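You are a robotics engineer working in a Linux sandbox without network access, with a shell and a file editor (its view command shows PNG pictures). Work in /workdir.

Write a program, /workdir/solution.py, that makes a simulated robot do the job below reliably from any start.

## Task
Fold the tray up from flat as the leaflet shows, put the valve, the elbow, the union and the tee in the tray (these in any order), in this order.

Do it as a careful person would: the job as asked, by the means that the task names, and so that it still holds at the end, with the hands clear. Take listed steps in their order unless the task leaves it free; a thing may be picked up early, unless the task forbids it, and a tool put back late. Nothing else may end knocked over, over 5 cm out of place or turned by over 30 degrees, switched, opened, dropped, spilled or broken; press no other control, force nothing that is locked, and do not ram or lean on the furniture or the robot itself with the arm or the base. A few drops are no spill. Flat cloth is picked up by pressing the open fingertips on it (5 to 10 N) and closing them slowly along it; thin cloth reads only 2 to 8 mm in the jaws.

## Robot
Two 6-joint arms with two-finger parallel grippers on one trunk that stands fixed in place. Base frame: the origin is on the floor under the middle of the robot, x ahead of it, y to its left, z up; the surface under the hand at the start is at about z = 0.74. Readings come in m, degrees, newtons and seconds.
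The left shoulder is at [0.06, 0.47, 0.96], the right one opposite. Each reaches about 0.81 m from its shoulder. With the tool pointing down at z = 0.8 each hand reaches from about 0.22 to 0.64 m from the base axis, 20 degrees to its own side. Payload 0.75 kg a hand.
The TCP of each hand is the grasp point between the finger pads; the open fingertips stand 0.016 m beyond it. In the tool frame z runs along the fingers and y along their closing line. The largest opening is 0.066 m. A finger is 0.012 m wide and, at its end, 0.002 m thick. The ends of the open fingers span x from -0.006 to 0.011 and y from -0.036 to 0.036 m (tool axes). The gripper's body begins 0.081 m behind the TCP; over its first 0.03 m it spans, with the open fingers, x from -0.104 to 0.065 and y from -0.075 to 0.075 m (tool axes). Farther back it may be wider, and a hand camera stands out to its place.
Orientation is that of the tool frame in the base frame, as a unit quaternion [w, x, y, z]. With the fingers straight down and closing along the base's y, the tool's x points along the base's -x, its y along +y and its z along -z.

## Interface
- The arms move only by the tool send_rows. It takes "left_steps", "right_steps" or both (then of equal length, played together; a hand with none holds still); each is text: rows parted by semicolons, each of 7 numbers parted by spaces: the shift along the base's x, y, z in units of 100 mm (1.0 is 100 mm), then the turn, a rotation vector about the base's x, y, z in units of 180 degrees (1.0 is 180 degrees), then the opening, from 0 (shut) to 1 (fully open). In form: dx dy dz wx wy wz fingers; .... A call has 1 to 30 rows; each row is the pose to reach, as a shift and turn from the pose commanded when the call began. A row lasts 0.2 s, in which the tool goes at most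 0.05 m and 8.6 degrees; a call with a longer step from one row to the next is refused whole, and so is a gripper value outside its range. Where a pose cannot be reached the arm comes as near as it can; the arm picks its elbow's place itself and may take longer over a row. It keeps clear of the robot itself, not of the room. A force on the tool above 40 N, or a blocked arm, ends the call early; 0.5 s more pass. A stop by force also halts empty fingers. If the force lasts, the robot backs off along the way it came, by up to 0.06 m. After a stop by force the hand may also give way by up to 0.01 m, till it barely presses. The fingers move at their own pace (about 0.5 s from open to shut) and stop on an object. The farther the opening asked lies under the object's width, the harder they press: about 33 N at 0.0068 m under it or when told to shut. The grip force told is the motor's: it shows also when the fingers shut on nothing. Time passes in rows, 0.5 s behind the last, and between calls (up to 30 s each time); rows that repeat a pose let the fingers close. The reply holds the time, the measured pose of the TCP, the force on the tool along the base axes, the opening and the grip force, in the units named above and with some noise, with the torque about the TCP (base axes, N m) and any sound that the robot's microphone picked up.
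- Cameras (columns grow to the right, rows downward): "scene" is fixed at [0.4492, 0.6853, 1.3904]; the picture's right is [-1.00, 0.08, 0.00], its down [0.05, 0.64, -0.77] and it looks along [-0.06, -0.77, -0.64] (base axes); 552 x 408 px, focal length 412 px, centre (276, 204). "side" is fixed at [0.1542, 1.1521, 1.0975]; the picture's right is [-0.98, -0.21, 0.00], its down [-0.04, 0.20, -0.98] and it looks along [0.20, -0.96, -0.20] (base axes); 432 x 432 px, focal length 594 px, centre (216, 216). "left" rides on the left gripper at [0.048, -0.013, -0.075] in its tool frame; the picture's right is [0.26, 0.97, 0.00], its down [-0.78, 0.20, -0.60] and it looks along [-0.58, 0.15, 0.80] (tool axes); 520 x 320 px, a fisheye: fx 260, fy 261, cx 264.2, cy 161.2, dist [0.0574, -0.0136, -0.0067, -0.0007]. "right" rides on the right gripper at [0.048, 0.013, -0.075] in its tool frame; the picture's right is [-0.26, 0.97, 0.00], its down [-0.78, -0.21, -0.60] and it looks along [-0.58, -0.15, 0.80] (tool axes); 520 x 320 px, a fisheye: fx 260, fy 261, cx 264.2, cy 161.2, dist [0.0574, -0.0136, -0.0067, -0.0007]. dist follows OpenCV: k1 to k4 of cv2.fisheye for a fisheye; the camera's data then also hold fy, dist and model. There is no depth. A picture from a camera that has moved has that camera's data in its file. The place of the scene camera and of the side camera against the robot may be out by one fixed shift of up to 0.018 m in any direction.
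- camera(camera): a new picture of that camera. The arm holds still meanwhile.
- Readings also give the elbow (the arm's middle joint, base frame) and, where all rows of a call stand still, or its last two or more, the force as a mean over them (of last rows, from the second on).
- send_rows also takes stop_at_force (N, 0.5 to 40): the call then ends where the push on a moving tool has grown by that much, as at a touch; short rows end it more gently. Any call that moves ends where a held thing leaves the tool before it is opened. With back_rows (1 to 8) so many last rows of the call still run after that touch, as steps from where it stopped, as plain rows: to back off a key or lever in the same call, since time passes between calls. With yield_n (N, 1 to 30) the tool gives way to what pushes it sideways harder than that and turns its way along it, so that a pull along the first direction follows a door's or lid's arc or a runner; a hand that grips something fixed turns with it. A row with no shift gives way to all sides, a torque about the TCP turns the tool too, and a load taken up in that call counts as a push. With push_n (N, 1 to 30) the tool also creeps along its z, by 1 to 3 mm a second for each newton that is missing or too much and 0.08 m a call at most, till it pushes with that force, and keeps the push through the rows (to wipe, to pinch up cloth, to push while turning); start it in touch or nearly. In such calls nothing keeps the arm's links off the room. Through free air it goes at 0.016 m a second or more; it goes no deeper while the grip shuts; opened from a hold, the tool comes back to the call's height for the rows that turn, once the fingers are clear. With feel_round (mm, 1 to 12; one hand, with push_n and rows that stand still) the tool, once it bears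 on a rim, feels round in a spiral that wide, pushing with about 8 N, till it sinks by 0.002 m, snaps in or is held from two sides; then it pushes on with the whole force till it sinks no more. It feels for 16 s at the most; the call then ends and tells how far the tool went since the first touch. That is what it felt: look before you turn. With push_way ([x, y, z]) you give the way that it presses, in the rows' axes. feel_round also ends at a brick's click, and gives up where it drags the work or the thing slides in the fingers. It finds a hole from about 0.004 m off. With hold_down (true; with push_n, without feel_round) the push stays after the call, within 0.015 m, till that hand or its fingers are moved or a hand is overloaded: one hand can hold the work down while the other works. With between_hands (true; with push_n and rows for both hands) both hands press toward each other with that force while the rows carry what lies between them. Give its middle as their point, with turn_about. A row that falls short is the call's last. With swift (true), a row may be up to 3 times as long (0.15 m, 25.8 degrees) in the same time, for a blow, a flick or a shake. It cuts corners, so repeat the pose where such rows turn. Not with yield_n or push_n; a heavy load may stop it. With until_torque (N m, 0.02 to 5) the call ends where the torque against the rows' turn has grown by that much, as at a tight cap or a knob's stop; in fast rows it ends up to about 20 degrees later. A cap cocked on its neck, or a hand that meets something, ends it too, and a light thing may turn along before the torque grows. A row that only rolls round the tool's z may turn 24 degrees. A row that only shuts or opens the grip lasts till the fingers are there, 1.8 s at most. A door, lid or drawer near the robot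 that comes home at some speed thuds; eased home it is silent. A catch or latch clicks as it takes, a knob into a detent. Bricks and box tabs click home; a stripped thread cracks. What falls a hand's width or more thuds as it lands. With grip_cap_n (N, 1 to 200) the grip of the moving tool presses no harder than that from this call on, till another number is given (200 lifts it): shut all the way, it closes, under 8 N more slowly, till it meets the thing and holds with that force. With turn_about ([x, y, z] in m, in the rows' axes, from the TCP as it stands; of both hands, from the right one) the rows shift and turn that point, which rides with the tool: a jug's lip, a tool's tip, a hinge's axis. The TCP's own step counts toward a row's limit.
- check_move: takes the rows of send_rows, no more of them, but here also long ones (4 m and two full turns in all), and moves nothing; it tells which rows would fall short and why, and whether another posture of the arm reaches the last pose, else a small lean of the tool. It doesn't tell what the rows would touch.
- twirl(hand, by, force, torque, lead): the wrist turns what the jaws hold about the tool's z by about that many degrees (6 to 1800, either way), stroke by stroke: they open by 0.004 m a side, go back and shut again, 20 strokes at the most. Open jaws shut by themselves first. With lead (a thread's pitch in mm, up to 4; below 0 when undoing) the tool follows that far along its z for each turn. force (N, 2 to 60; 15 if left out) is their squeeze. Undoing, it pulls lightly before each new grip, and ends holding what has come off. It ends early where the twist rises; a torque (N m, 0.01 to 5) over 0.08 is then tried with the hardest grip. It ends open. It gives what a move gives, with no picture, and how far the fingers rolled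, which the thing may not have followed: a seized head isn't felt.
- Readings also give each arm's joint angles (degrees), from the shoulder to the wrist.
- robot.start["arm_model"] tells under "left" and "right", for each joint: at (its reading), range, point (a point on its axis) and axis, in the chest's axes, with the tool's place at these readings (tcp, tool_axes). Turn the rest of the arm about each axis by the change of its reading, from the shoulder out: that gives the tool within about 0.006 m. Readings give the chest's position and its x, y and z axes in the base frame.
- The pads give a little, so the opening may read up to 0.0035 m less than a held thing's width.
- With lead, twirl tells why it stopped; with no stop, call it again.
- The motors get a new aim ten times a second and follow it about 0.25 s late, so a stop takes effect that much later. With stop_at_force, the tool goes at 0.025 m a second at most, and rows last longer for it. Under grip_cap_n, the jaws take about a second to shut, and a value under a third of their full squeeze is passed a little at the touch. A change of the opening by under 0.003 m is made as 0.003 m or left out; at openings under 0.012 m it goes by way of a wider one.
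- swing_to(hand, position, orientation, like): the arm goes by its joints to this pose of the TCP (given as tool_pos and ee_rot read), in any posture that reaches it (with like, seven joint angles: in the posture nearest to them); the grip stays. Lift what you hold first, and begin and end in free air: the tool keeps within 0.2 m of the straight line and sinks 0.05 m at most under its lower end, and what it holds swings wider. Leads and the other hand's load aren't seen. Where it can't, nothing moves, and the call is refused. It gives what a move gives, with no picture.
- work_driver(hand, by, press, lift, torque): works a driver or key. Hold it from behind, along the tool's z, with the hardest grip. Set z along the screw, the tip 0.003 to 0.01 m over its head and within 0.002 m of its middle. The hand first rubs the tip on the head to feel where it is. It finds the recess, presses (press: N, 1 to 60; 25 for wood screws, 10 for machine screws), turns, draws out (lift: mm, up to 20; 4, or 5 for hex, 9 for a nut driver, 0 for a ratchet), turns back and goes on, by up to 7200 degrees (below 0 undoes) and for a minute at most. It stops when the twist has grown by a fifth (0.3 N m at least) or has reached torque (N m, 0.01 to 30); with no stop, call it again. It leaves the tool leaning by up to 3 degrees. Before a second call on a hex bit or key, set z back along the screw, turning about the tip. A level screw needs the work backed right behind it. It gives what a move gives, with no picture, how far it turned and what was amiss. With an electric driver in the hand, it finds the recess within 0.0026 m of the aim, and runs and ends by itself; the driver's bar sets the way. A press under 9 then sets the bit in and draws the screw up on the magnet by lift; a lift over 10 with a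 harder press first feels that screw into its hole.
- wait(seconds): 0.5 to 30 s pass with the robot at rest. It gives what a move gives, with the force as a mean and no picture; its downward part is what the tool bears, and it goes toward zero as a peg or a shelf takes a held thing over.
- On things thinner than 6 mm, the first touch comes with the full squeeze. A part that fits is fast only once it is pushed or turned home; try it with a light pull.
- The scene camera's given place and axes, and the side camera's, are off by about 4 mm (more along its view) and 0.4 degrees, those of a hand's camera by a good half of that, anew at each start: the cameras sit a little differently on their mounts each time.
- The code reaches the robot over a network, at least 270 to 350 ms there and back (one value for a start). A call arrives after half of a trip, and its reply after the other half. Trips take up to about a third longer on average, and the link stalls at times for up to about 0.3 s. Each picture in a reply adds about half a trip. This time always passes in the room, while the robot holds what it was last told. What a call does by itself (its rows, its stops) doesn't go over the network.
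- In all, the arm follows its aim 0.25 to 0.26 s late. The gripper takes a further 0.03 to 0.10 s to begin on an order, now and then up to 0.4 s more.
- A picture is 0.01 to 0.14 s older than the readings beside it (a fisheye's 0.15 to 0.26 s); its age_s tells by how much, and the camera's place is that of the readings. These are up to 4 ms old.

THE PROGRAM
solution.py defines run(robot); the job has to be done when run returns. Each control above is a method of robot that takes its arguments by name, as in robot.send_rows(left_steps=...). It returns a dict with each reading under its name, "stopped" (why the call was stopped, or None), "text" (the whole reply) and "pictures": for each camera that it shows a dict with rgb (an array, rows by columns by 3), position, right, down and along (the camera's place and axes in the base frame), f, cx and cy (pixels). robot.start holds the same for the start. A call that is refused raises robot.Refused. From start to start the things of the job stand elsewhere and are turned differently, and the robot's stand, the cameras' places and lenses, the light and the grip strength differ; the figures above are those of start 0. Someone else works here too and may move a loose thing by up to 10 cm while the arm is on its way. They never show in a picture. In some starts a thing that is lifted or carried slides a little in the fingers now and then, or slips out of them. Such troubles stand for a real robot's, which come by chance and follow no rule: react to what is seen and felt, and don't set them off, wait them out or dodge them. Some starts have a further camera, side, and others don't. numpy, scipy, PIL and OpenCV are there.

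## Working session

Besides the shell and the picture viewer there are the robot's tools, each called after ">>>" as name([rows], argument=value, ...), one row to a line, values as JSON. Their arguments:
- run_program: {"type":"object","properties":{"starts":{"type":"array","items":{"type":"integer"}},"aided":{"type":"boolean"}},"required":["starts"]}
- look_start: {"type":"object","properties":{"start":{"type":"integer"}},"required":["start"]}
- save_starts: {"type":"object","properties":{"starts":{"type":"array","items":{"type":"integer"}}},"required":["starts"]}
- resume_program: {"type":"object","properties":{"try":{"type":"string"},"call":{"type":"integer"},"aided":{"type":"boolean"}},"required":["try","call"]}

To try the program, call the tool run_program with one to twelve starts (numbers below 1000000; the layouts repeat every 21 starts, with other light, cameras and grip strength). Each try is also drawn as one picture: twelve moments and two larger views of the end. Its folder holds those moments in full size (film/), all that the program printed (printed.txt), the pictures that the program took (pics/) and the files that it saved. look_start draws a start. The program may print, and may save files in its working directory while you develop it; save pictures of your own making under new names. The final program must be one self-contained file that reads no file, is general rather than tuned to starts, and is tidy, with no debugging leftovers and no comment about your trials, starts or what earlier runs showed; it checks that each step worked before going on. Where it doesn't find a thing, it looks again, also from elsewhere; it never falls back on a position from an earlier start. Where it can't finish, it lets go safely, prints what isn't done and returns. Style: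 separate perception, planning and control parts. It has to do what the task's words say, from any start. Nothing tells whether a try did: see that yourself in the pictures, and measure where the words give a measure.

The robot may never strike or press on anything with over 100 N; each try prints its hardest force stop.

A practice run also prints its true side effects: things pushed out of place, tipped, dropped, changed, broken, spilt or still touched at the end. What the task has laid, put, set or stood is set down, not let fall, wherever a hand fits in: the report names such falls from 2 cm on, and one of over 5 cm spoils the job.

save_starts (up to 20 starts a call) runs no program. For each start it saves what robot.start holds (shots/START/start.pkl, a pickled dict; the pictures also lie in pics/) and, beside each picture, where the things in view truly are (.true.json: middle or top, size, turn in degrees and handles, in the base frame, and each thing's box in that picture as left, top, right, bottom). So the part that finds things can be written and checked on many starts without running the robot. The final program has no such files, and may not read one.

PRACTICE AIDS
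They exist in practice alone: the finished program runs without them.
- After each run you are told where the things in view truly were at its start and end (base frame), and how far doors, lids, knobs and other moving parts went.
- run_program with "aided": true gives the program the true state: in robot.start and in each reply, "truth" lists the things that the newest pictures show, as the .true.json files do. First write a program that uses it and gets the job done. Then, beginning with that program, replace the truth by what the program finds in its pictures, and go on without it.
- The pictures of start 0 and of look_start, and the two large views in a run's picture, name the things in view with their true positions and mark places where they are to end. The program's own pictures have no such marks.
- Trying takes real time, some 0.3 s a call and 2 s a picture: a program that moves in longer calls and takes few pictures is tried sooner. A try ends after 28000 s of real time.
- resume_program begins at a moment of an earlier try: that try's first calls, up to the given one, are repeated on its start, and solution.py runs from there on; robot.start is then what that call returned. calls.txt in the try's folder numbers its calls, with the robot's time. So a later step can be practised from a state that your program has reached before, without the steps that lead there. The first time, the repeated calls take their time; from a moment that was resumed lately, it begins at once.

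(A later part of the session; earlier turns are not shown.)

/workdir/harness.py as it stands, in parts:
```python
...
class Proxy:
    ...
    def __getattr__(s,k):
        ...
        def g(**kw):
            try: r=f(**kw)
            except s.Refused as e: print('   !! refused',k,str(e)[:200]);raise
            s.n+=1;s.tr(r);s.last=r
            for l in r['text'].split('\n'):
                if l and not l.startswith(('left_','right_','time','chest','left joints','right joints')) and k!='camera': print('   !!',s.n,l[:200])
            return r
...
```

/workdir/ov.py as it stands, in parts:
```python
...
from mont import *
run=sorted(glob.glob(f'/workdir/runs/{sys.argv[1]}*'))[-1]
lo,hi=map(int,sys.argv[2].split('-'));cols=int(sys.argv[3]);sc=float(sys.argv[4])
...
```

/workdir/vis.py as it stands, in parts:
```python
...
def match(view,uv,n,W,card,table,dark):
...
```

```bash
cd /workdir; cat > sum.sh <<'EOF'
cd /workdir; for r in "$@"; do d=$(ls -d runs/${r}*); echo "#### $d"; grep -v '^\[[0-9]*\] [lr] e=' $d/log.txt | cut -c1-170; done
EOF
chmod +x sum.sh; ./sum.sh 052 053
```

```text
#### runs/052_start20
runs/052_start3
runs/052_start3/log.txt:== step 0 at call 0 t=0.0
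runs/052_start3/log.txt:[6] FIT True 452 442 (467 -85 16.9) W -0 -0 E 0 0 0 -0 L -0 -0 -0 R 0 0 0 
runs/052_start3/log.txt:      true (465 -84 16.8) W 0? -0 E 0 0? 0 0 L 0 0 0 R -0 0 0
runs/052_start3/log.txt:[10] FIND valve None true (array([371., 282.]), -162.0, 0)
runs/052_start3/log.txt:[10] FIND union None true (array([593., 177.]), 52.0, 0)
runs/052_start3/log.txt:[10] FIND elbow None true (array([ 640., -140.]), 32.0, 1)
runs/052_start3/log.txt:[10] FIND tee None true (array([ 578., -396.]), -18.0, 0)
runs/052_start3/log.txt:[14] FIND valve None true (array([371., 282.]), -162.0, 0)
runs/052_start3/log.txt:[14] FIND union None true (array([593., 177.]), 52.0, 0)
runs/052_start3/log.txt:[14] FIND elbow None true (array([ 640., -140.]), 32.0, 1)
runs/052_start3/log.txt:[14] FIND tee None true (array([ 578., -396.]), -18.0, 0)
runs/052_start3/log.txt:table edge 0.27600000000000013
runs/052_start3/log.txt:== step 1 at call 14 t=15.5
runs/052_start3/log.txt:[17] FIND valve None true (array([371., 282.]), -162.0, 0)
runs/052_start3/log.txt:[30] FIND union None true (array([593., 177.]), 52.0, 0)
runs/052_start3/log.txt:[45] FIND elbow None true (array([ 640., -140.]), 32.0, 1)
runs/052_start3/log.txt:== step 2 at call 54 t=96.4
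runs/052_start3/log.txt:[61] FIT True 247 251 (433 -10 16.6) W 0 -0 E 0 0 0 -0 L -0 -0 -0 R 0 0 0 
runs/052_start3/log.txt:      true (435 -12 16.0) W -0? 0? E 0 0 0 0 L -0 0 -0 R 0 0 0
runs/052_start3/log.txt:[68] FIT True 243 255 (427 -1 15.3) W 0 -0 E 0 0 1 -0 L -0 -0 -0 R 0 0 0 
runs/052_start3/log.txt:      true (429 -3 15.0) W -0? 0? E 0 0 0 0 L -0 0 -0 R -0 0 0
runs/052_start3/log.txt:== step 3 at call 68 t=129.9
runs/052_start3/log.txt:-- perform crease_wall (1,)
runs/052_start3/log.txt:[81] FIT True 243 254 (431 -1 15.8) W 19 -0 E -0 0 0 -0 L 0 -0 -0 R 0 0 0 
runs/052_start3/log.txt:      true (433 -3 15.0) W 19? 1? E 0 -0 0 0 L 1 0 -0 R 1 0 0
runs/052_start3/log.txt:-- perform crease_wall (-1,)
runs/052_start3/log.txt:[93] FIT True 239 253 (430 1 15.6) W 21 15 E 0 0 1 -0 L 0 -0 -0 R 0 0 0 
runs/052_start3/log.txt:      true (433 -2 15.0) W 25? 18? E -0 0 -0 0 L 0 0 -0 R 0 0 -0
runs/052_start3/log.txt:== step 4 at call 93 t=196.0
runs/052_start3/log.txt:-- perform raise_wall (1,)
runs/052_start3/log.txt:[113] FIT True 254 287 (430 2 16.4) W 89 16 E -15 -0 -15 -0 L -0 -0 -0 R 0 0 0 
runs/052_start3/log.txt:      true (432 -1 16.0) W 88? 18? E -15 0 -15 0 L 0 0 -0 R 0 0 -0
runs/052_start3/log.txt:== step 5 at call 113 t=260.6
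runs/052_start3/log.txt:-- perform raise_wall (-1,)
runs/052_start3/log.txt:[133] FIT True 286 327 (431 2 16.4) W 89 93 E -15 4 -15 -39 L -0 -0 -0 R 0 0 0 
runs/052_start3/log.txt:      true (433 -1 16.0) W 88? 93? E -15 -39 -15 -39 L 0 0 -0 R 0 0 -0
runs/052_start3/log.txt:== step 6 at call 133 t=324.9
runs/052_start3/log.txt:-- perform fold_ear (1, 1)
runs/052_start3/log.txt:[144] FIT True 241 305 (432 2 16.1) W 82 92 E 48 4 -15 -39 L 0 -0 -0 R 0 0 0 
runs/052_start3/log.txt:      true (433 -1 16.0) W 76? 93? E 81 -39 -15 -39 L 0 0 -0 R 0 0 -0
runs/052_start3/log.txt:-- perform fold_ear (1, 1)
runs/052_start3/log.txt:[155] FIT True 277 299 (431 2 16.3) W 79 92 E 84 4 -15 -39 L 0 -0 -0 R 0 0 0 
runs/052_start3/log.txt:      true (433 -1 16.0) W 76? 93? E 82 -39 -15 -39 L 0 0 -0 R 0 0 -0
runs/052_start3/log.txt:== step 7 at call 155 t=395.4
runs/052_start3/log.txt:-- perform fold_ear (1, -1)
runs/052_start3/log.txt:   !! 158 stops so far: 1, the hardest at 45 N
runs/052_start3/log.txt:   !! 158 stopped in row 1 (left hand): the force on the tool passed its limit at 45 N (the readings are from after the stop); the commanded pose 
runs/052_start3/log.txt:Trying again: a move ended early (stopped in row 1 (left hand): the force on the tool passed its limit at 45 N (the readings are from after the st
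runs/052_start3/log.txt:   !! 159 stops so far: 1, the hardest at 45 N
runs/052_start3/log.txt:   !! 160 stops so far: 1, the hardest at 45 N
runs/052_start3/log.txt:   !! 161 stops so far: 1, the hardest at 45 N
runs/052_start3/log.txt:   !! 162 stops so far: 1, the hardest at 45 N
runs/052_start3/log.txt:[164] FIT True 313 329 (444 -4 17.5) W 76 83 E 84 -36 -17 -37 L -6 6 7 R 2 -2 -1 
runs/052_start3/log.txt:      true (447 -7 17.0) W 76? 82? E 81 -34 -15 -39 L 0 0 -0 R -0 0 0
runs/052_start3/log.txt:-- perform fold_ear (1, -1)
runs/052_start3/log.txt:   !! 165 stops so far: 1, the hardest at 45 N
runs/052_start3/log.txt:   !! 166 stops so far: 1, the hardest at 45 N
runs/052_start3/log.txt:   !! 167 stops so far: 1, the hardest at 45 N
runs/052_start3/log.txt:   !! 168 stops so far: 1, the hardest at 45 N
runs/052_start3/log.txt:   !! 169 stops so far: 1, the hardest at 45 N
runs/052_start3/log.txt:   !! 170 stops so far: 1, the hardest at 45 N
runs/052_start3/log.txt:   !! 171 stops so far: 1, the hardest at 45 N
runs/052_start3/log.txt:   !! 172 stops so far: 1, the hardest at 45 N
runs/052_start3/log.txt:   !! 173 stops so far: 1, the hardest at 45 N
runs/052_start3/log.txt:   !! 174 stops so far: 1, the hardest at 45 N
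runs/052_start3/log.txt:[176] FIT True 287 296 (444 -4 17.5) W 77 85 E 84 85 -16 -38 L -4 5 5 R 2 -2 -1 
runs/052_start3/log.txt:      true (447 -8 17.0) W 76? 85? E 81 86 -15 -38 L 0 0 -0 R 0 0 0
runs/052_start3/log.txt:== step 8 at call 176 t=450.3
runs/052_start3/log.txt:-- perform fold_ear (-1, 1)
runs/052_start3/log.txt:   !! 177 stops so far: 1, the hardest at 45 N
runs/052_start3/log.txt:   !! 178 stops so far: 1, the hardest at 45 N
runs/052_start3/log.txt:   !! 179 stops so far: 1, the hardest at 45 N
runs/052_start3/log.txt:   !! 180 stops so far: 1, the hardest at 45 N
runs/052_start3/log.txt:   !! 181 stops so far: 1, the hardest at 45 N
runs/052_start3/log.txt:   !! 182 stops so far: 1, the hardest at 45 N
runs/052_start3/log.txt:   !! 183 stops so far: 1, the hardest at 45 N
runs/052_start3/log.txt:   !! 184 stops so far: 1, the hardest at 45 N
runs/052_start3/log.txt:   !! 185 stops so far: 1, the hardest at 45 N
runs/052_start3/log.txt:   !! 186 stops so far: 1, the hardest at 45 N
runs/052_start3/log.txt:   !! 187 stops so far: 1, the hardest at 45 N
runs/052_start3/log.txt:[189] FIT True 276 281 (444 -4 17.0) W 82 86 E 83 86 85 -38 L -3 4 4 R 2 -2 -0 
runs/052_start3/log.txt:      true (448 -7 16.0) W 83? 85? E 82 86 84 -38 L 0 0 -0 R 0 0 0
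runs/052_start3/log.txt:== step 9 at call 189 t=488.4
runs/052_start3/log.txt:-- perform fold_ear (-1, -1)
runs/052_start3/log.txt:   !! 190 stops so far: 1, the hardest at 45 N
runs/052_start3/log.txt:   !! 191 stops so far: 1, the hardest at 45 N
runs/052_start3/log.txt:   !! 192 stops so far: 1, the hardest at 45 N
runs/052_start3/log.txt:   !! 193 stops so far: 1, the hardest at 45 N
runs/052_start3/log.txt:   !! 194 stops so far: 1, the hardest at 45 N
runs/052_start3/log.txt:   !! 195 stops so far: 1, the hardest at 45 N
runs/052_start3/log.txt:   !! 196 stops so far: 1, the hardest at 45 N
runs/052_start3/log.txt:   !! 197 stops so far: 1, the hardest at 45 N
runs/052_start3/log.txt:   !! 198 stops so far: 1, the hardest at 45 N
runs/052_start3/log.txt:[200] FIT True 247 250 (444 -3 17.0) W 83 85 E 83 86 84 86 L -2 2 3 R 2 -3 -0 
runs/052_start3/log.txt:      true (448 -6 16.0) W 83? 83? E 82 86 84 90 L 0 0 -0 R 0 0 0
runs/052_start3/log.txt:== step 10 at call 200 t=524.6
runs/052_start3/log.txt:-- perform crease_flap (1,)
runs/052_start3/log.txt:   !! 201 stops so far: 1, the hardest at 45 N
runs/052_start3/log.txt:   !! 202 stops so far: 1, the hardest at 45 N
runs/052_start3/log.txt:   !! 203 stops so far: 1, the hardest at 45 N
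runs/052_start3/log.txt:   !! 204 stops so far: 1, the hardest at 45 N
runs/052_start3/log.txt:   !! 205 stops so far: 1, the hardest at 45 N
runs/052_start3/log.txt:   !! 206 stops so far: 1, the hardest at 45 N
runs/052_start3/log.txt:   !! 207 stops so far: 1, the hardest at 45 N
runs/052_start3/log.txt:   !! 208 stops so far: 1, the hardest at 45 N
runs/052_start3/log.txt:   !! 209 stops so far: 1, the hardest at 45 N
runs/052_start3/log.txt:   !! 210 stops so far: 1, the hardest at 45 N
runs/052_start3/log.txt:[212] FIT True 255 254 (446 -3 17.2) W 83 84 E 83 86 83 86 L 2 7 7 R 2 -3 -0 
runs/052_start3/log.txt:      true (449 -6 16.0) W 83? 83? E 82 86 84 89 L 0 18 -1 R 0 0 0
runs/052_start3/log.txt:-- perform raise_flap (1,)
runs/052_start3/log.txt:   !! 213 stops so far: 1, the hardest at 45 N
runs/052_start3/log.txt:   !! 214 stops so far: 1, the hardest at 45 N
runs/052_start3/log.txt:   !! 215 stops so far: 1, the hardest at 45 N
runs/052_start3/log.txt:   !! 216 stops so far: 1, the hardest at 45 N
runs/052_start3/log.txt:   !! 217 stops so far: 1, the hardest at 45 N
runs/052_start3/log.txt:   !! 218 stops so far: 1, the hardest at 45 N
runs/052_start3/log.txt:   !! 219 stops so far: 1, the hardest at 45 N
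runs/052_start3/log.txt:   !! 220 stops so far: 1, the hardest at 45 N
runs/052_start3/log.txt:   !! 221 stops so far: 1, the hardest at 45 N
runs/052_start3/log.txt:   !! 222 stops so far: 1, the hardest at 45 N
runs/052_start3/log.txt:[224] FIT True 259 262 (445 -3 17.6) W 83 84 E 83 86 83 87 L 50 13 9 R 2 -4 0 
runs/052_start3/log.txt:      true (448 -5 17.0) W 82? 83? E 82 86 84 89 L 50 20 1 R 0 0 0
runs/052_start3/log.txt:-- perform roll_flap (1,)
runs/052_start3/log.txt:   !! 225 stops so far: 1, the hardest at 45 N
runs/052_start3/log.txt:   !! 226 stops so far: 1, the hardest at 45 N
runs/052_start3/log.txt:   !! 227 stops so far: 1, the hardest at 45 N
runs/052_start3/log.txt:   !! 228 stops so far: 1, the hardest at 45 N
runs/052_start3/log.txt:   !! 229 stops so far: 1, the hardest at 45 N
runs/052_start3/log.txt:   !! 230 stops so far: 1, the hardest at 45 N
runs/052_start3/log.txt:   !! 231 stops so far: 1, the hardest at 45 N
runs/052_start3/log.txt:   !! 232 stops so far: 1, the hardest at 45 N
runs/052_start3/log.txt:   !! 233 stops so far: 1, the hardest at 45 N
runs/052_start3/log.txt:   !! 233 stopped in row 9 (left hand): the held thing left the tool; the commanded pose is now the measured one
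runs/052_start3/log.txt:   !! 234 stops so far: 1, the hardest at 45 N
runs/052_start3/log.txt:   !! 235 stops so far: 1, the hardest at 45 N
runs/052_start3/log.txt:   !! 236 stops so far: 1, the hardest at 45 N
runs/052_start3/log.txt:   !! 237 stops so far: 1, the hardest at 45 N
runs/052_start3/log.txt:   !! 238 stops so far: 1, the hardest at 45 N
runs/052_start3/log.txt:   !! 239 stops so far: 1, the hardest at 45 N
runs/052_start3/log.txt:   !! 240 stops so far: 1, the hardest at 45 N
runs/052_start3/log.txt:   !! 241 stops so far: 1, the hardest at 45 N
runs/052_start3/log.txt:   !! 242 stops so far: 1, the hardest at 45 N
runs/052_start3/log.txt:   !! 243 stops so far: 1, the hardest at 45 N
runs/052_start3/log.txt:   !! 244 stops so far: 1, the hardest at 45 N
runs/052_start3/log.txt:   !! 245 stops so far: 1, the hardest at 45 N
runs/052_start3/log.txt:   !! 246 stops so far: 1, the hardest at 45 N
runs/052_start3/log.txt:[248] FIT True 228 233 (446 -1 17.5) W 86 86 E 83 86 83 87 L 51 49 50 R 2 -4 0 
runs/052_start3/log.txt:      true (449 -4 17.0) W 86? 86? E 84 86 84 89 L 51 56 45 R 0 0 0
runs/052_start3/log.txt:-- perform roll_flap (1,)
runs/052_start3/log.txt:   !! 249 stops so far: 1, the hardest at 45 N
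runs/052_start3/log.txt:   !! 250 stops so far: 1, the hardest at 45 N
runs/052_start3/log.txt:   !! 251 stops so far: 1, the hardest at 45 N
runs/052_start3/log.txt:   !! 252 stops so far: 1, the hardest at 45 N
runs/052_start3/log.txt:   !! 253 stops so far: 1, the hardest at 45 N
runs/052_start3/log.txt:   !! 254 stops so far: 1, the hardest at 45 N
runs/052_start3/log.txt:   !! 255 stops so far: 2, the hardest at 45 N
runs/052_start3/log.txt:   !! 255 stopped in row 5 (left hand): the force on the tool passed its limit at 40 N (the readings are from after the stop); the commanded pose 
runs/052_start3/log.txt:Trying again: a move ended early (stopped in row 5 (left hand): the force on the tool passed its limit at 40 N (the readings are from after the st
runs/052_start3/log.txt:   !! 256 stops so far: 2, the hardest at 45 N
runs/052_start3/log.txt:   !! 257 stops so far: 2, the hardest at 45 N
runs/052_start3/log.txt:   !! 258 stops so far: 2, the hardest at 45 N
runs/052_start3/log.txt:   !! 259 stops so far: 2, the hardest at 45 N
runs/052_start3/log.txt:   !! 260 stops so far: 2, the hardest at 45 N
runs/052_start3/log.txt:[262] FIT True 229 239 (449 -14 17.3) W 86 87 E 85 85 33 45 L 47 35 34 R 2 -0 0 
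runs/052_start3/log.txt:      true (453 -18 17.0) W 86? 86? E 83 86 84 89 L 45 65 4 R -0 0 0
runs/052_start3/log.txt:-- perform roll_flap (1,)
runs/052_start3/log.txt:   !! 263 stops so far: 2, the hardest at 45 N
runs/052_start3/log.txt:   !! 264 stops so far: 2, the hardest at 45 N
runs/052_start3/log.txt:   !! 265 stops so far: 2, the hardest at 45 N
runs/052_start3/log.txt:   !! 266 stops so far: 2, the hardest at 45 N
runs/052_start3/log.txt:   !! 267 stops so far: 2, the hardest at 45 N
runs/052_start3/log.txt:   !! 268 stops so far: 2, the hardest at 45 N
runs/052_start3/log.txt:   !! 269 stops so far: 2, the hardest at 45 N
runs/052_start3/log.txt:   !! 270 stops so far: 2, the hardest at 45 N
runs/052_start3/log.txt:   !! 271 stops so far: 2, the hardest at 45 N
runs/052_start3/log.txt:   !! 272 stops so far: 2, the hardest at 45 N
runs/052_start3/log.txt:   !! 273 stops so far: 2, the hardest at 45 N
runs/052_start3/log.txt:   !! 274 stops so far: 2, the hardest at 45 N
runs/052_start3/log.txt:   !! 275 stops so far: 2, the hardest at 45 N
runs/052_start3/log.txt:   !! 276 stops so far: 2, the hardest at 45 N
runs/052_start3/log.txt:   !! 277 stops so far: 2, the hardest at 45 N
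runs/052_start3/log.txt:   !! 278 stops so far: 2, the hardest at 45 N
runs/052_start3/log.txt:   !! 279 stops so far: 2, the hardest at 45 N
runs/052_start3/log.txt:[281] FIT True 262 265 (450 -14 17.2) W 87 89 E 85 85 34 45 L 52 55 55 R 2 -1 0 
runs/052_start3/log.txt:      true (453 -17 17.0) W 86? 89? E 85 87 84 89 L 51 65 48 R 0 0 0
runs/052_start3/log.txt:-- perform roll_flap (1,)
runs/052_start3/log.txt:   !! 282 stops so far: 2, the hardest at 45 N
runs/052_start3/log.txt:   !! 283 stops so far: 2, the hardest at 45 N
runs/052_start3/log.txt:   !! 284 stops so far: 2, the hardest at 45 N
runs/052_start3/log.txt:   !! 285 stops so far: 2, the hardest at 45 N
runs/052_start3/log.txt:   !! 286 stops so far: 2, the hardest at 45 N
runs/052_start3/log.txt:   !! 287 stops so far: 2, the hardest at 45 N
runs/052_start3/log.txt:   !! 288 stops so far: 2, the hardest at 45 N
runs/052_start3/log.txt:   !! 289 stops so far: 3, the hardest at 45 N
runs/052_start3/log.txt:   !! 289 stopped in row 7 (left hand): the force on the tool passed its limit at 40 N (the readings are from after the stop); the commanded pose 
runs/052_start3/log.txt:Trying again: a move ended early (stopped in row 7 (left hand): the force on the tool passed its limit at 40 N (the readings are from after the st
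runs/052_start3/log.txt:   !! 290 stops so far: 3, the hardest at 45 N
runs/052_start3/log.txt:   !! 291 stops so far: 3, the hardest at 45 N
runs/052_start3/log.txt:   !! 292 stops so far: 3, the hardest at 45 N
runs/052_start3/log.txt:   !! 293 stops so far: 3, the hardest at 45 N
runs/052_start3/log.txt:   !! 294 stops so far: 3, the hardest at 45 N
runs/052_start3/log.txt:[296] FIT True 247 249 (452 -23 16.8) W 87 90 E 85 85 47 44 L 46 39 38 R 2 -1 -0 
runs/052_start3/log.txt:      true (456 -26 16.0) W 86? 89? E 84 86 83 89 L 45 71 5 R 0 0 0
runs/052_start3/log.txt:-- perform roll_flap (1,)
runs/052_start3/log.txt:   !! 297 stops so far: 3, the hardest at 45 N
runs/052_start3/log.txt:   !! 298 stops so far: 3, the hardest at 45 N
runs/052_start3/log.txt:   !! 299 stops so far: 3, the hardest at 45 N
runs/052_start3/log.txt:   !! 300 stops so far: 3, the hardest at 45 N
runs/052_start3/log.txt:   !! 301 stops so far: 3, the hardest at 45 N
runs/052_start3/log.txt:   !! 302 stops so far: 3, the hardest at 45 N
runs/052_start3/log.txt:   !! 303 stops so far: 3, the hardest at 45 N
runs/052_start3/log.txt:   !! 304 stops so far: 3, the hardest at 45 N
runs/052_start3/log.txt:   !! 305 stops so far: 3, the hardest at 45 N
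runs/052_start3/log.txt:   !! 306 stops so far: 3, the hardest at 45 N
runs/052_start3/log.txt:   !! 307 stops so far: 3, the hardest at 45 N
runs/052_start3/log.txt:   !! 308 stops so far: 3, the hardest at 45 N
runs/052_start3/log.txt:   !! 309 stops so far: 3, the hardest at 45 N
runs/052_start3/log.txt:   !! 310 stops so far: 3, the hardest at 45 N
runs/052_start3/log.txt:   !! 311 stops so far: 3, the hardest at 45 N
runs/052_start3/log.txt:   !! 312 stops so far: 3, the hardest at 45 N
runs/052_start3/log.txt:   !! 313 stops so far: 3, the hardest at 45 N
runs/052_start3/log.txt:[315] FIT True 248 253 (453 -24 16.9) W 85 90 E 85 85 49 44 L 51 25 27 R 2 -2 -1 
runs/052_start3/log.txt:      true (457 -27 16.0) W 84? 89? E 83 86 83 89 L 51 70 -24 R 0 0 0
runs/052_start3/log.txt:-- perform roll_flap (1,)
runs/052_start3/log.txt:   !! 316 stops so far: 3, the hardest at 45 N
runs/052_start3/log.txt:   !! 317 stops so far: 3, the hardest at 45 N
runs/052_start3/log.txt:   !! 318 stops so far: 3, the hardest at 45 N
runs/052_start3/log.txt:   !! 319 stops so far: 3, the hardest at 45 N
runs/052_start3/log.txt:   !! 320 stops so far: 3, the hardest at 45 N
runs/052_start3/log.txt:   !! 321 stops so far: 3, the hardest at 45 N
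runs/052_start3/log.txt:[323] FIT False 174 257 (426 0 15.0) W 85 90 E 85 85 49 44 L 51 25 27 R 2 -2 -1 
runs/052_start3/log.txt:      true (434 -8 16.0) W 84? 89? E 82 86 83 89 L 26 70 -9 R 0 0 0
runs/052_start3/log.txt:   !! 324 stops so far: 3, the hardest at 45 N
runs/052_start3/log.txt:[327] FIT True 410 475 (429 -0 17.0) W 84 88 E 85 85 53 47 L 45 26 31 R 2 -3 -1 
runs/052_start3/log.txt:      true (434 -8 16.0) W 84? 89? E 82 86 83 89 L 26 70 -9 R 0 0 0
runs/052_start3/log.txt:   !! 328 stops so far: 3, the hardest at 45 N
runs/052_start3/log.txt:[330] FIT True 215 263 (428 3 16.9) W 84 89 E 86 85 53 48 L 43 26 34 R 2 -3 -1 
runs/052_start3/log.txt:      true (434 -8 16.0) W 84? 89? E 82 86 83 89 L 26 70 -9 R 0 0 0
runs/052_start3/log.txt:   !! 331 stops so far: 3, the hardest at 45 N
runs/052_start3/log.txt:   !! 332 stops so far: 3, the hardest at 45 N
runs/052_start3/log.txt:   !! 333 stops so far: 3, the hardest at 45 N
runs/052_start3/log.txt:   !! 334 stops so far: 3, the hardest at 45 N
runs/052_start3/log.txt:   !! 335 stops so far: 3, the hardest at 45 N
runs/052_start3/log.txt:   !! 336 stops so far: 3, the hardest at 45 N
runs/052_start3/log.txt:   !! 337 stops so far: 3, the hardest at 45 N
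runs/052_start3/log.txt:   !! 338 stops so far: 3, the hardest at 45 N
runs/052_start3/log.txt:   !! 339 stops so far: 3, the hardest at 45 N
runs/052_start3/log.txt:   !! 340 stops so far: 3, the hardest at 45 N
runs/052_start3/log.txt:   !! 341 stops so far: 3, the hardest at 45 N
runs/052_start3/log.txt:   !! 342 stops so far: 3, the hardest at 45 N
runs/052_start3/log.txt:   !! 343 stops so far: 3, the hardest at 45 N
runs/052_start3/log.txt:   !! 344 stops so far: 3, the hardest at 45 N
runs/052_start3/log.txt:   !! 345 stops so far: 3, the hardest at 45 N
runs/052_start3/log.txt:   !! 346 stops so far: 3, the hardest at 45 N
runs/052_start3/log.txt:   !! 347 stops so far: 3, the hardest at 45 N
runs/052_start3/log.txt:   !! 348 stops so far: 3, the hardest at 45 N
runs/052_start3/log.txt:[350] FIT True 257 263 (424 -0 18.2) W 87 90 E 86 85 52 47 L 13 58 57 R 2 -3 -1 
runs/052_start3/log.txt:      true (428 -1 17.0) W 87? 90? E 82 86 83 89 L 12 70 48 R 0 0 -0
runs/052_start3/log.txt:-- perform raise_flap (1,)
runs/052_start3/log.txt:   !! 351 stops so far: 3, the hardest at 45 N
runs/052_start3/log.txt:   !! 352 stops so far: 3, the hardest at 45 N
runs/052_start3/log.txt:   !! 353 stops so far: 3, the hardest at 45 N
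runs/052_start3/log.txt:   !! 354 stops so far: 3, the hardest at 45 N
runs/052_start3/log.txt:   !! 355 stops so far: 3, the hardest at 45 N
runs/052_start3/log.txt:   !! 356 stops so far: 3, the hardest at 45 N
runs/052_start3/log.txt:   !! 357 stops so far: 3, the hardest at 45 N
runs/052_start3/log.txt:   !! 358 stops so far: 3, the hardest at 45 N
runs/052_start3/log.txt:   !! 359 stops so far: 3, the hardest at 45 N
runs/052_start3/log.txt:   !! 360 stops so far: 3, the hardest at 45 N
runs/052_start3/log.txt:   !! 361 stops so far: 3, the hardest at 45 N
runs/052_start3/log.txt:   !! 362 stops so far: 3, the hardest at 45 N
runs/052_start3/log.txt:[364] FIT True 267 267 (424 0 18.2) W 87 90 E 86 85 52 46 L 13 59 59 R 2 -3 -0 
runs/052_start3/log.txt:      true (428 -1 17.0) W 87? 90? E 82 86 83 89 L 12 70 48 R 0 0 -0
runs/052_start3/log.txt:-- perform raise_flap (1,)
runs/052_start3/log.txt:   !! 365 stops so far: 3, the hardest at 45 N
runs/052_start3/log.txt:   !! 366 stops so far: 3, the hardest at 45 N
runs/052_start3/log.txt:   !! 367 stops so far: 3, the hardest at 45 N
runs/052_start3/log.txt:   !! 368 stops so far: 3, the hardest at 45 N
runs/052_start3/log.txt:   !! 369 stops so far: 3, the hardest at 45 N
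runs/052_start3/log.txt:   !! 370 stops so far: 3, the hardest at 45 N
runs/052_start3/log.txt:   !! 371 stops so far: 3, the hardest at 45 N
runs/052_start3/log.txt:   !! 372 stops so far: 3, the hardest at 45 N
runs/052_start3/log.txt:   !! 373 stops so far: 3, the hardest at 45 N
runs/052_start3/log.txt:   !! 374 stops so far: 3, the hardest at 45 N
runs/052_start3/log.txt:   !! 375 stops so far: 3, the hardest at 45 N
runs/052_start3/log.txt:[377] FIT True 267 267 (424 0 18.2) W 88 90 E 86 85 52 45 L 14 59 59 R 2 -4 0 
runs/052_start3/log.txt:      true (428 -1 17.0) W 87? 90? E 82 86 83 89 L 12 70 48 R 0 0 -0
runs/052_start3/log.txt:-- perform raise_flap (1,)
runs/052_start3/log.txt:   !! 378 stops so far: 3, the hardest at 45 N
runs/052_start3/log.txt:   !! 379 stops so far: 3, the hardest at 45 N
runs/052_start3/log.txt:   !! 380 stops so far: 3, the hardest at 45 N
runs/052_start3/log.txt:   !! 381 stops so far: 3, the hardest at 45 N
runs/052_start3/log.txt:   !! 382 stops so far: 3, the hardest at 45 N
runs/052_start3/log.txt:   !! 383 stops so far: 3, the hardest at 45 N
runs/052_start3/log.txt:   !! 384 stops so far: 3, the hardest at 45 N
runs/052_start3/log.txt:   !! 385 stops so far: 3, the hardest at 45 N
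runs/052_start3/log.txt:   !! 386 stops so far: 3, the hardest at 45 N
runs/052_start3/log.txt:   !! 387 stops so far: 3, the hardest at 45 N
runs/052_start3/log.txt:[389] FIT True 274 268 (427 4 18.2) W 88 90 E 86 85 51 44 L 13 57 59 R 2 -4 0 
runs/052_start3/log.txt:      true (432 3 17.0) W 87? 90? E 82 86 83 89 L 13 70 48 R 0 0 -0
runs/052_start3/log.txt:-- perform raise_flap (1,)
runs/052_start3/log.txt:   !! 390 stops so far: 3, the hardest at 45 N
runs/052_start3/log.txt:   !! 391 stops so far: 3, the hardest at 45 N
runs/052_start3/log.txt:   !! 392 stops so far: 3, the hardest at 45 N
runs/052_start3/log.txt:   !! 393 stops so far: 3, the hardest at 45 N
runs/052_start3/log.txt:   !! 394 stops so far: 3, the hardest at 45 N
runs/052_start3/log.txt:   !! 395 stops so far: 3, the hardest at 45 N
runs/052_start3/log.txt:   !! 396 stops so far: 3, the hardest at 45 N
runs/052_start3/log.txt:   !! 397 stops so far: 3, the hardest at 45 N
runs/052_start3/log.txt:   !! 398 stops so far: 3, the hardest at 45 N
runs/052_start3/log.txt:   !! 399 stops so far: 3, the hardest at 45 N
runs/052_start3/log.txt:   !! 400 stops so far: 3, the hardest at 45 N
runs/052_start3/log.txt:   !! 401 stops so far: 3, the hardest at 45 N
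runs/052_start3/log.txt:[403] FIT True 267 263 (428 5 18.3) W 88 90 E 86 85 51 43 L 14 59 58 R 2 -4 1 
runs/052_start3/log.txt:      true (433 3 17.0) W 87? 90? E 82 86 83 89 L 13 70 48 R 0 0 -0
runs/052_start3/log.txt:-- perform raise_flap (1,)
runs/052_start3/log.txt:   !! 404 stops so far: 3, the hardest at 45 N
runs/052_start3/log.txt:   !! 405 stops so far: 3, the hardest at 45 N
runs/052_start3/log.txt:   !! 406 stops so far: 3, the hardest at 45 N
runs/052_start3/log.txt:   !! 407 stops so far: 3, the hardest at 45 N
runs/052_start3/log.txt:   !! 408 stops so far: 3, the hardest at 45 N
runs/052_start3/log.txt:   !! 409 stops so far: 3, the hardest at 45 N
runs/052_start3/log.txt:   !! 410 stops so far: 3, the hardest at 45 N
runs/052_start3/log.txt:   !! 411 stops so far: 3, the hardest at 45 N
runs/052_start3/log.txt:   !! 412 stops so far: 3, the hardest at 45 N
runs/052_start3/log.txt:   !! 413 stops so far: 3, the hardest at 45 N
runs/052_start3/log.txt:[415] FIT True 270 269 (430 6 18.4) W 88 90 E 86 85 50 43 L 14 57 60 R 2 -5 1 
runs/052_start3/log.txt:      true (434 5 17.0) W 87? 90? E 82 86 83 89 L 13 70 48 R 0 0 -0
runs/052_start3/log.txt:-- perform raise_flap (1,)
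runs/052_start3/log.txt:   !! 416 stops so far: 3, the hardest at 45 N
runs/052_start3/log.txt:   !! 417 stops so far: 3, the hardest at 45 N
runs/052_start3/log.txt:   !! 418 stops so far: 3, the hardest at 45 N
runs/052_start3/log.txt:   !! 419 stops so far: 3, the hardest at 45 N
runs/052_start3/log.txt:   !! 420 stops so far: 3, the hardest at 45 N
runs/052_start3/log.txt:   !! 421 stops so far: 3, the hardest at 45 N
runs/052_start3/log.txt:   !! 422 stops so far: 3, the hardest at 45 N
runs/052_start3/log.txt:   !! 423 stops so far: 3, the hardest at 45 N
runs/052_start3/log.txt:   !! 424 stops so far: 3, the hardest at 45 N
runs/052_start3/log.txt:   !! 425 stops so far: 3, the hardest at 45 N
runs/052_start3/log.txt:   !! 426 stops so far: 3, the hardest at 45 N
runs/052_start3/log.txt:[428] FIT True 261 264 (430 6 18.3) W 88 90 E 86 85 50 42 L 14 58 58 R 2 -5 1 
runs/052_start3/log.txt:      true (434 5 17.0) W 87? 90? E 82 86 83 89 L 13 70 48 R 0 0 -0
runs/052_start3/log.txt:Traceback (most recent call last):
runs/052_start3/log.txt:  File "/workdir/harness.py", line 87, in go
runs/052_start3/log.txt:    step()
runs/052_start3/log.txt:    ~~~~^^
runs/052_start3/log.txt:  File "/workdir/main.py", line 1282, in fold_end
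runs/052_start3/log.txt:    self.until(lambda: self.tray.is_doubled(end) and self.hands.clicks >= 2, attempt, 14, "an end wall would not latch")
runs/052_start3/log.txt:    ~~~~~~~~~~^^^^^^^^^^^^^^^^^^^^^^^^^^^^^^^^^^^^^^^^^^^^^^^^^^^^^^^^^^^^^^^^^^^^^^^^^^^^^^^^^^^^^^^^^^^^^^^^^^^^^^^^^^
runs/052_start3/log.txt:  File "/workdir/main.py", line 1141, in until
runs/052_start3/log.txt:    raise Trouble(failure)
runs/052_start3/log.txt:main.Trouble: an end wall would not latch
#### grep: runs/052_start20: Is a directory
ls: cannot access 'runs/053*': No such file or directory
grep: /log.txt: No such file or directory
```

```bash
cd /workdir; sed -i "s/'left joints','right joints'))/'left joints','right joints','stops so far'))/" harness.py
cat > sum.py <<'EOF'
import sys,glob,re
"sum.py RUN [lo hi]: compact log; with lo hi all move lines of these calls"
d=glob.glob(f'/workdir/runs/{sys.argv[1]}*')
rng=tuple(map(int,sys.argv[2:4])) if len(sys.argv)>3 else None
for r in sorted(d):
    print('####',r);L=open(r+'/log.txt').read().split('\n');n=0;perf=''
    for i,l in enumerate(L):
        if 'stops so far' in l: continue
        m=re.match(r'\s*(?:!! |\[)(\d+)',l)
        if m:n=int(m.group(1))
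        if rng:
            if rng[0]<=n<=rng[1]:print(l[:170])
            continue
        if re.match(r'\[\d+\] [lr] e=',l) or l.startswith(('      true','==')):continue
        if l.startswith('-- perform'):perf=l[11:].replace(' ','');continue
        if ' FIT ' in l:
            t=L[i+1].replace('      true','').replace('?','').replace('-0 ','0 ')
            print(f'[{n}]',perf,'' if 'True' in l else 'NOFIT',t);perf='';continue
        if ' FIND ' in l and 'None true' in l:continue
        print(re.sub(r'\(the readings.*|; the commanded.*','',l)[:140])
EOF
python3 sum.py 052_start20; python3 sum.py 052_start3 134 144;  python3 sum.py 052_start3 225 246
```

```text
#### /workdir/runs/052_start20
[6]    (417 -125 -28.1) W 0 0 E 0 0 0 0 L 0 0 0 R 0 0 0
table edge 0.2280000000000001
[46]    (413 -6 8.0) W 0 0 E 0 0 0 0 L 0 0 0 R 0 0 -0
[52]    (408 -2 13.0) W 0 0 E 0 0 0 0 L 0 0 0 R 0 0 -0
[64] crease_wall(1,)   (410 -1 13.0) W 20 1 E 0 0 0 0 L 1 0 0 R 1 0 -0
[76] crease_wall(-1,)   (409 0 13.0) W 25 19 E 0 0 0 0 L 0 0 0 R 0 0 -0
[96] raise_wall(1,)   (408 0 13.0) W 94 19 E -39 0 -39 0 L 0 0 0 R 0 0 -0
   !! 101 stopped in row 12 (left hand): the force on the tool passed its limit at 40 N 
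Trying again: a move ended early (stopped in row 12 (left hand): the force on the tool passed its limit at 40 N 
[108] raise_wall(-1,)   (446 14 18.0) W 93 77 E -39 -4 -39 -4 L 0 0 0 R 0 0 -0
Trying again: the right hand cannot reach [ 0.51 -0.06  0.89].
[116] fold_ear(1,1)   (446 14 18.0) W 93 77 E -39 -4 -39 -4 L 0 0 0 R 0 0 -0
[123] fold_ear(1,1)   (409 -3 18.0) W 93 77 E -39 -4 -39 -4 L 0 0 0 R 0 0 -0
   !! 130 stopped in row 9 (left hand): the force on the tool passed its limit at 44 N 
Trying again: a move ended early (stopped in row 9 (left hand): the force on the tool passed its limit at 44 N 
[136]    (419 -19 19.0) W 84 77 E 4 -4 -35 -4 L 0 0 0 R 0 0 -0
[149] fold_ear(1,1)   (422 -19 20.0) W 84 77 E 77 -4 -35 -4 L 0 0 0 R 0 0 -0
[159] fold_ear(1,-1)   (423 -18 20.0) W 84 68 E 77 82 -35 -4 L 0 0 0 R 0 0 -0
[170] fold_ear(-1,1)   (423 -18 20.0) W 85 68 E 77 82 85 -4 L 0 0 0 R 0 0 -0
[180] fold_ear(-1,-1)   (420 -20 21.0) W 85 76 E 77 82 85 87 L 0 0 0 R 0 0 -0
[192] crease_flap(1,)   (421 -21 22.0) W 85 76 E 77 82 84 87 L 0 0 0 R 0 0 -0
[204] crease_flap(1,)   (421 -21 22.0) W 85 76 E 77 82 84 87 L 0 0 0 R 0 0 -0
[216] crease_flap(1,)   (422 -21 22.0) W 85 76 E 77 82 84 87 L 0 0 0 R 0 0 -0
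[229] crease_flap(1,)   (424 -22 22.0) W 85 76 E 77 81 84 87 L 0 18 -1 R 0 0 -0
[241] raise_flap(1,)   (423 -21 22.0) W 82 75 E 81 82 84 87 L 49 21 1 R 1 0 -0
[261] roll_flap(1,)   (423 -20 22.0) W 84 78 E 82 82 84 87 L 52 35 72 R 0 0 -0
   !! 271 stopped in row 7 (left hand): the force on the tool passed its limit at 44 N 
Trying again: a move ended early (stopped in row 7 (left hand): the force on the tool passed its limit at 44 N 
[278] roll_flap(1,)   (424 -23 22.0) W 86 78 E 84 82 84 87 L 52 57 37 R 0 0 -0
   !! 288 stopped in row 7 (left hand): the force on the tool passed its limit at 55 N 
Trying again: a move ended early (stopped in row 7 (left hand): the force on the tool passed its limit at 55 N 
[295] roll_flap(1,)   (427 -27 22.0) W 88 78 E 86 84 84 87 L 52 61 26 R 0 0 -0
   !! 305 stopped in row 7 (left hand): the force on the tool passed its limit at 58 N 
Trying again: a move ended early (stopped in row 7 (left hand): the force on the tool passed its limit at 58 N 
[312] roll_flap(1,)   (429 -31 22.0) W 88 78 E 86 86 84 86 L 52 65 20 R 0 0 -0
[318] roll_flap(1,)   (412 -8 22.0) W 87 78 E 83 86 84 86 L 41 65 20 R 0 0 -0
   !! 324 stopped in row 7 (left hand): the force on the tool passed its limit at 41 N 
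Trying again: a move ended early (stopped in row 7 (left hand): the force on the tool passed its limit at 41 N 
[331]    (414 -10 22.0) W 88 78 E 84 86 84 86 L 44 69 20 R 0 0 -0
   !! 337 stopped in row 7 (left hand): the force on the tool passed its limit at 40 N 
Trying again: a move ended early (stopped in row 7 (left hand): the force on the tool passed its limit at 40 N 
[344] roll_flap(1,)   (416 -13 22.0) W 87 78 E 84 86 84 86 L 46 72 17 R 0 0 -0
   !! 354 stopped in row 8 (left hand): the force on the tool passed its limit at 42 N 
Trying again: a move ended early (stopped in row 8 (left hand): the force on the tool passed its limit at 42 N 
[361] roll_flap(1,)   (416 -12 22.0) W 88 78 E 86 86 84 86 L 48 73 14 R 0 0 -0
   !! 371 stopped in row 7 (left hand): the force on the tool passed its limit at 44 N 
Trying again: a move ended early (stopped in row 7 (left hand): the force on the tool passed its limit at 44 N 
[378] roll_flap(1,)   (417 -12 22.0) W 88 78 E 87 86 84 86 L 50 74 10 R 0 0 -0
   !! 388 stopped in row 6 (left hand): the force on the tool passed its limit at 46 N 
Trying again: a move ended early (stopped in row 6 (left hand): the force on the tool passed its limit at 46 N 
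[395] roll_flap(1,)   (417 -12 22.0) W 89 78 E 87 86 84 86 L 50 75 8 R 0 0 -0
Traceback (most recent call last):
  File "/workdir/harness.py", line 87, in go
    step()
    ~~~~^^
  File "/workdir/main.py", line 1282, in fold_end
    self.until(lambda: self.tray.is_doubled(end) and self.hands.clicks >= 2, attempt, 14, "an end wall would not latch")
    ~~~~~~~~~~^^^^^^^^^^^^^^^^^^^^^^^^^^^^^^^^^^^^^^^^^^^^^^^^^^^^^^^^^^^^^^^^^^^^^^^^^^^^^^^^^^^^^^^^^^^^^^^^^^^^^^^^^^
  File "/workdir/main.py", line 1141, in until
    raise Trouble(failure)
main.Trouble: an end wall would not latch

#### /workdir/runs/052_start3
[134] r e=[0 2 3]/0.2 d4 l e=[2 2 0]/0.1 d-3 (433 -1 15.7) W 88 93 E -15 -39? -15 -39 L 0 0 -0 R 0 0 -0? ro=0 lo=0
[135] r e=[ 0  1 -1]/0.3 d4 (433 -1 15.7) W 88 93 E -15 -39? -15 -39 L 0 0 -0 R 0 0 -0? ro=0
[136] r e=[0 0 0]/0.7 d4 F=[ 1  1 16] (433 -1 15.7) W 87 93 E -15 -39? -15 -39 L 0 0 -0 R 0 0 -0? ro=0
[137] r e=[0 0 0]/0.6 d3 F=[ 1  4 20] (433 -1 15.7) W 87 93 E -15 -39? -15 -39 L 0 0 -0 R 0 0 -0? ro=0
[138] l e=[1 3 0]/0.3 d-3 F=[ 3 -3  0] (433 -1 15.7) W 77 93 E 134 -39 -15 -39? L 0 0 -0 R 0 0 -0? lo=0
[140] l e=[0 1 0]/0.3 d-3 (433 -1 15.7) W 76 93 E 81 -39 -15 -39? L 0 0 -0 R 0 0 -0? lo=0
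[141] r e=[-2 -3 -5]/0.5 d3 (433 -1 15.7) W 76 93 E 81 -39 -15 -39? L 0 0 -0 R 0 0 -0? ro=0
[142] l e=[0 1 1]/0.4 d-3 r e=[-1  0 -1]/0.1 d3 (433 -1 16.0) W 76? 93? E 81 -39 -15 -39 L 0 0 -0 R 0 0 -0 lo=66 ro=66
[144] FIT True 241 305 (432 2 16.1) W 82 92 E 48 4 -15 -39 L 0 -0 -0 R 0 0 0 
      true (433 -1 16.0) W 76? 93? E 81 -39 -15 -39 L 0 0 -0 R 0 0 -0
-- perform fold_ear (1, 1)
#### /workdir/runs/052_start3
[225] r e=[0 1 2]/0.2 d3 l e=[0 0 3]/0.3 d-3 (448 -5 16.8) W 82 83 E 82 86 84 89 L 50? 20 1 R 0 0 0? ro=0 lo=66
[226] l e=[ 1  2 -2]/0.3 d-3 (448 -5 16.8) W 82 83 E 82? 86 84 89 L 50 20 1 R 0 0 0? lo=66
[227] l e=[ 2 -2  0]/0.6 d-3 (448 -5 16.8) W 82 83 E 82 86 84 89 L 50? 20 1 R 0 0 0? lo=66
[228] r e=[0 0 0]/0.1 d3 F=[ 0  1 17] (448 -5 16.8) W 82 83 E 82? 86 84 89 L 50? 20 1 R 0 0 0 ro=0
[229] r e=[-1  0  0]/0.2 d3 F=[ 0  1 25] (448 -5 16.8) W 82 83 E 82? 86 84 89 L 50? 20 1 R 0 0 0 ro=0
[230] l e=[-2 -2  2]/0.3 d-3 F=[ 3 -1  0] (448 -5 16.8) W 82 83 E 86 86 84 89 L 69 22 2 R 0 0? 0? lo=66
[231] l e=[ 0 -2  0]/0.2 d-3 F=[ 4 -2  4] (448 -5 16.8) W 83 83 E 93 93 84 89 L 91 67 12 R 0 0? 0? lo=66
[232] l e=[ 0 -2  2]/0.5 d-3 F=[ 2 -2  6] (448 -5 16.8) W 86 86 E 91 90 84 89 L 89 98 22 R 0 0? 0? lo=49
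   !! 233 stopped in row 9 (left hand): the held thing left the tool; the commanded pose is now the measured one
[236] l e=[-5 -2  3]/1.1 d-3 F=[-5  2 12] (449 -5 16.8) W 86 86 E 90 90 84 89 L 89 96 65 R 0 0? 0? lo=16
[238] l e=[-6 -1  6]/1.2 d-3 F=[-2 -1 -1] (448 -5 16.8) W 86 86 E 90 90 84 89 L 88 92 57 R 0 0? 0? lo=26
[239] l e=[-7  0  9]/1.8 d-3 F=[-7  1  0] (448 -5 16.8) W 86 86 E 90 90 84 89 L 89 91 72 R 0 0? 0? lo=19
[240] l e=[-7  0  9]/1.8 d-3 F=[-4  1 19] (448 -5 16.8) W 86 86 E 90 90 84 89 L 89 91 73 R 0 0? 0? lo=19
[242] l e=[-7  0 13]/1.8 d-3 F=[ 0 -1 30] (448 -5 16.8) W 86 86 E 90 90 84 89 L 89 89 75 R 0 0? 0? lo=19
[244] l e=[-2 -2  4]/0.6 d-3 (448 -5 16.8) W 86 86 E 84 86 84 89 L 51 56 45 R 0 0? 0? lo=41
[245] r e=[-1  1 -1]/0.3 d3 (449 -4 16.8) W 86 86 E 84 86 84 89 L 51 56 45 R 0 0? 0? ro=0
[246] l e=[ 1 -2  3]/0.7 d-3 r e=[-3  1  0]/0.5 d3 (449 -4 17.0) W 86? 86? E 84 86 84 89 L 51 56 45 R 0 0 0 lo=66 ro=66
```

```bash
cd /workdir; python3 sum.py 052_start20 97 102 | cut -c1-130;  python3 sum.py 052_start20 124 131| cut -c1-130; python3 sum.py 052_start20 181 186| cut -c1-130; python3 sum.py 052_start3 249 255| cut -c1-130; for s in 3 20; do grep -o ' l e=[^d]*d-\?[0-9]*' runs/052_start$s/log.txt | sed 's/.*d//' | uniq | tr '\n' ' '; echo;  grep -o ' r e=[^d]*d-\?[0-9]*' runs/052_start$s/log.txt | sed 's/.*d//' | uniq | tr '\n' ' '; echo; done
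```

```text
#### /workdir/runs/052_start20
[97] l e=[ 1 -1 -1]/0.2 d4 r e=[ 0 -1  0]/0.3 d-0 (408 0 12.7) W 94 19 E -39 0 -39 0 L 0 0 -0? R 0 0 -0? lo=0 ro=66
[98] l e=[ 2 -1 -2]/0.2 d4 F=[-1  2 17] (408 -1 12.7) W 93 19 E -39 0 -39? 0 L 0 0 -0 R 0 0 -0? lo=0
[99] l e=[ 2 -1 -1]/0.1 d2 F=[-2  0 25] (408 -1 12.7) W 93 19 E -39 0 -39? 0 L 0 0 -0 R 0 0 -0? lo=0
[100] r e=[ 0 -1  0]/0.3 d-0 F=[-1 -8 -2] (408 -1 12.7) W 93 77 E -39 0 -39? 0 L 0 0 -0 R 0 0 -0? ro=66
   !! 101 stopped in row 12 (left hand): the force on the tool passed its limit at 40 N (the readings are from after the stop); th
[101] r e=[  3 -13   6]/2.0 d-0 F=[1 1 4] (411 2 13.3) W 93 140 E -39 -13 -39 -13 L 0 0 -0? R 0 0 -0? ro=66
Trying again: a move ended early (stopped in row 12 (left hand): the force on the tool passed its limit at 40 N (the readings are 
#### /workdir/runs/052_start20
[124] r e=[ 0 -3 -1]/0.9 d-1 l e=[-1  9 13]/1.9 d2 F=[ 4  0 15] (408 -8 17.5 t1) W 75 77 E -33 -4? -41 -4 L 0 0 -0 R -0 0 -0? ro=0
[125] r e=[ 1  1 -3]/0.3 d-1 l e=[-1 12 12]/2.6 d2 F=[ 5  1 21] (409 -7 17.0 t4) W 73 77 E -33 -4? -41 -4 L 0 0 -0 R -0 0 -0? ro=0
[126] r e=[ 1 -2 -1]/0.6 d-1 l e=[-1 10 13]/1.9 d2 F=[ 6  2 24] (408 -8 16.8 t1) W 73 77 E -30 -4? -42 -4 L 0 0 -0 R -0 0 -0? ro=0
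[127] l e=[-1  9 13]/1.9 d2 F=[ 6  3 25] (408 -8 16.3 t1) W 73 77 E -30 -4? -43 -4 L 0 0 -0 R -0 0 -0? lo=0
[128] r e=[1 1 3]/0.4 d-1 F=[-1  0 17] (409 -9 16.8 t1) W 76 77 E -29 -4? -41 -4 L 1 0 0 R -0 0 -0? ro=0
[129] r e=[ 1 -1 -1]/0.3 d1 F=[ 1 -1 18] (410 -9 16.8) W 80 77 E -29 -4? -40 -4 L 1 0 0 R -0 0 -0? ro=0
   !! 130 stopped in row 9 (left hand): the force on the tool passed its limit at 44 N (the readings are from after the stop); the
[130] l e=[57 16 10]/1.7 d2 F=[-1  1  0] (419 -19 18.6) W 84 77 E 4 -4 -35 -4? L 0 0 0 R 0 0 -0? lo=0
Trying again: a move ended early (stopped in row 9 (left hand): the force on the tool passed its limit at 44 N (the readings are f
#### /workdir/runs/052_start20
[181] r e=[0 1 0]/0.2 d-1 l e=[ 0  0 -2]/0.3 d2 (420 -20 21.7) W 85 76 E 77 82 85 87 L 0 0 0 R 0 0? -0? ro=0 lo=66
[182] r e=[0 0 0]/0.1 d-1 F=[-1  0 17] (420 -19 21.7) W 85 76 E 77 82 85 87 L 0 0 0 R 0 0? -0? ro=0
[183] r e=[0 0 0]/0.3 d-1 F=[-1  1 29] (420 -19 21.7) W 85 76 E 77 82 85 87 L 0 0 0 R 0 0? -0? ro=0
[184] l e=[-5 -2  0]/0.9 d2 F=[12  0  6] (420 -20 21.7) W 85 76 E 77 82 85 87 L 0 0 0 R 0 0? -0? lo=66
[186] l e=[ 0 -5 -4]/1.0 d2 F=[ 1 -1  0] (421 -21 21.7) W 85 76 E 77 82 84 87 L 0 -0 0 R 0 0? -0? lo=66
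#### /workdir/runs/052_start3
[249] r e=[-1  2  1]/0.4 d3 l e=[-2 -2  3]/0.5 d-3 (449 -4 16.8) W 86 86 E 84 86 84 89 L 51? 56 45 R 0 0 0? ro=0 lo=66
[250] l e=[ 1 -1 -2]/0.5 d-3 (449 -4 16.8) W 86 86 E 84 86 84 89 L 51? 56 45 R 0 0 0? lo=66
[251] r e=[-1  1  0]/0.2 d3 F=[ 0  2 18] (449 -4 16.8) W 86 86 E 84? 86 84 89 L 51? 56 45 R 0 0 0 ro=0
[252] r e=[-1  1  0]/0.5 d3 F=[ 2  8 26] (449 -4 16.8) W 86 86 E 84? 86 84 89 L 51? 56 45 R 0 0 0 ro=0
[253] l e=[ 1 -2  0]/0.3 d-3 F=[ 3 -1  0] (449 -4 16.8) W 86 86 E 84 86 84 89 L 51 56 45 R 0 0? 0? lo=66
[254] l e=[ 3 -2  7]/0.4 d-3 F=[15 -8 20] (449 -4 16.8) W 86 86 E 89 89 84 89 L 53 100 13 R 0 0? 0? lo=66
   !! 255 stopped in row 5 (left hand): the force on the tool passed its limit at 40 N (the readings are from after the stop); the
[255] l e=[ 7 -2 24]/5.5 d-3 F=[3 0 8] (449 -5 16.8) W 86 86 E 98 98 84 89 L 58 114 -6 R 0 0? 0? lo=55
Trying again: a move ended early (stopped in row 5 (left hand): the force on the tool passed its limit at 40 N (the readings are f
2 1 -1 -3 -2 
2 5 4 3 2 3 
2 3 4 2 
2 1 2 -0 -1 1 -1 
```

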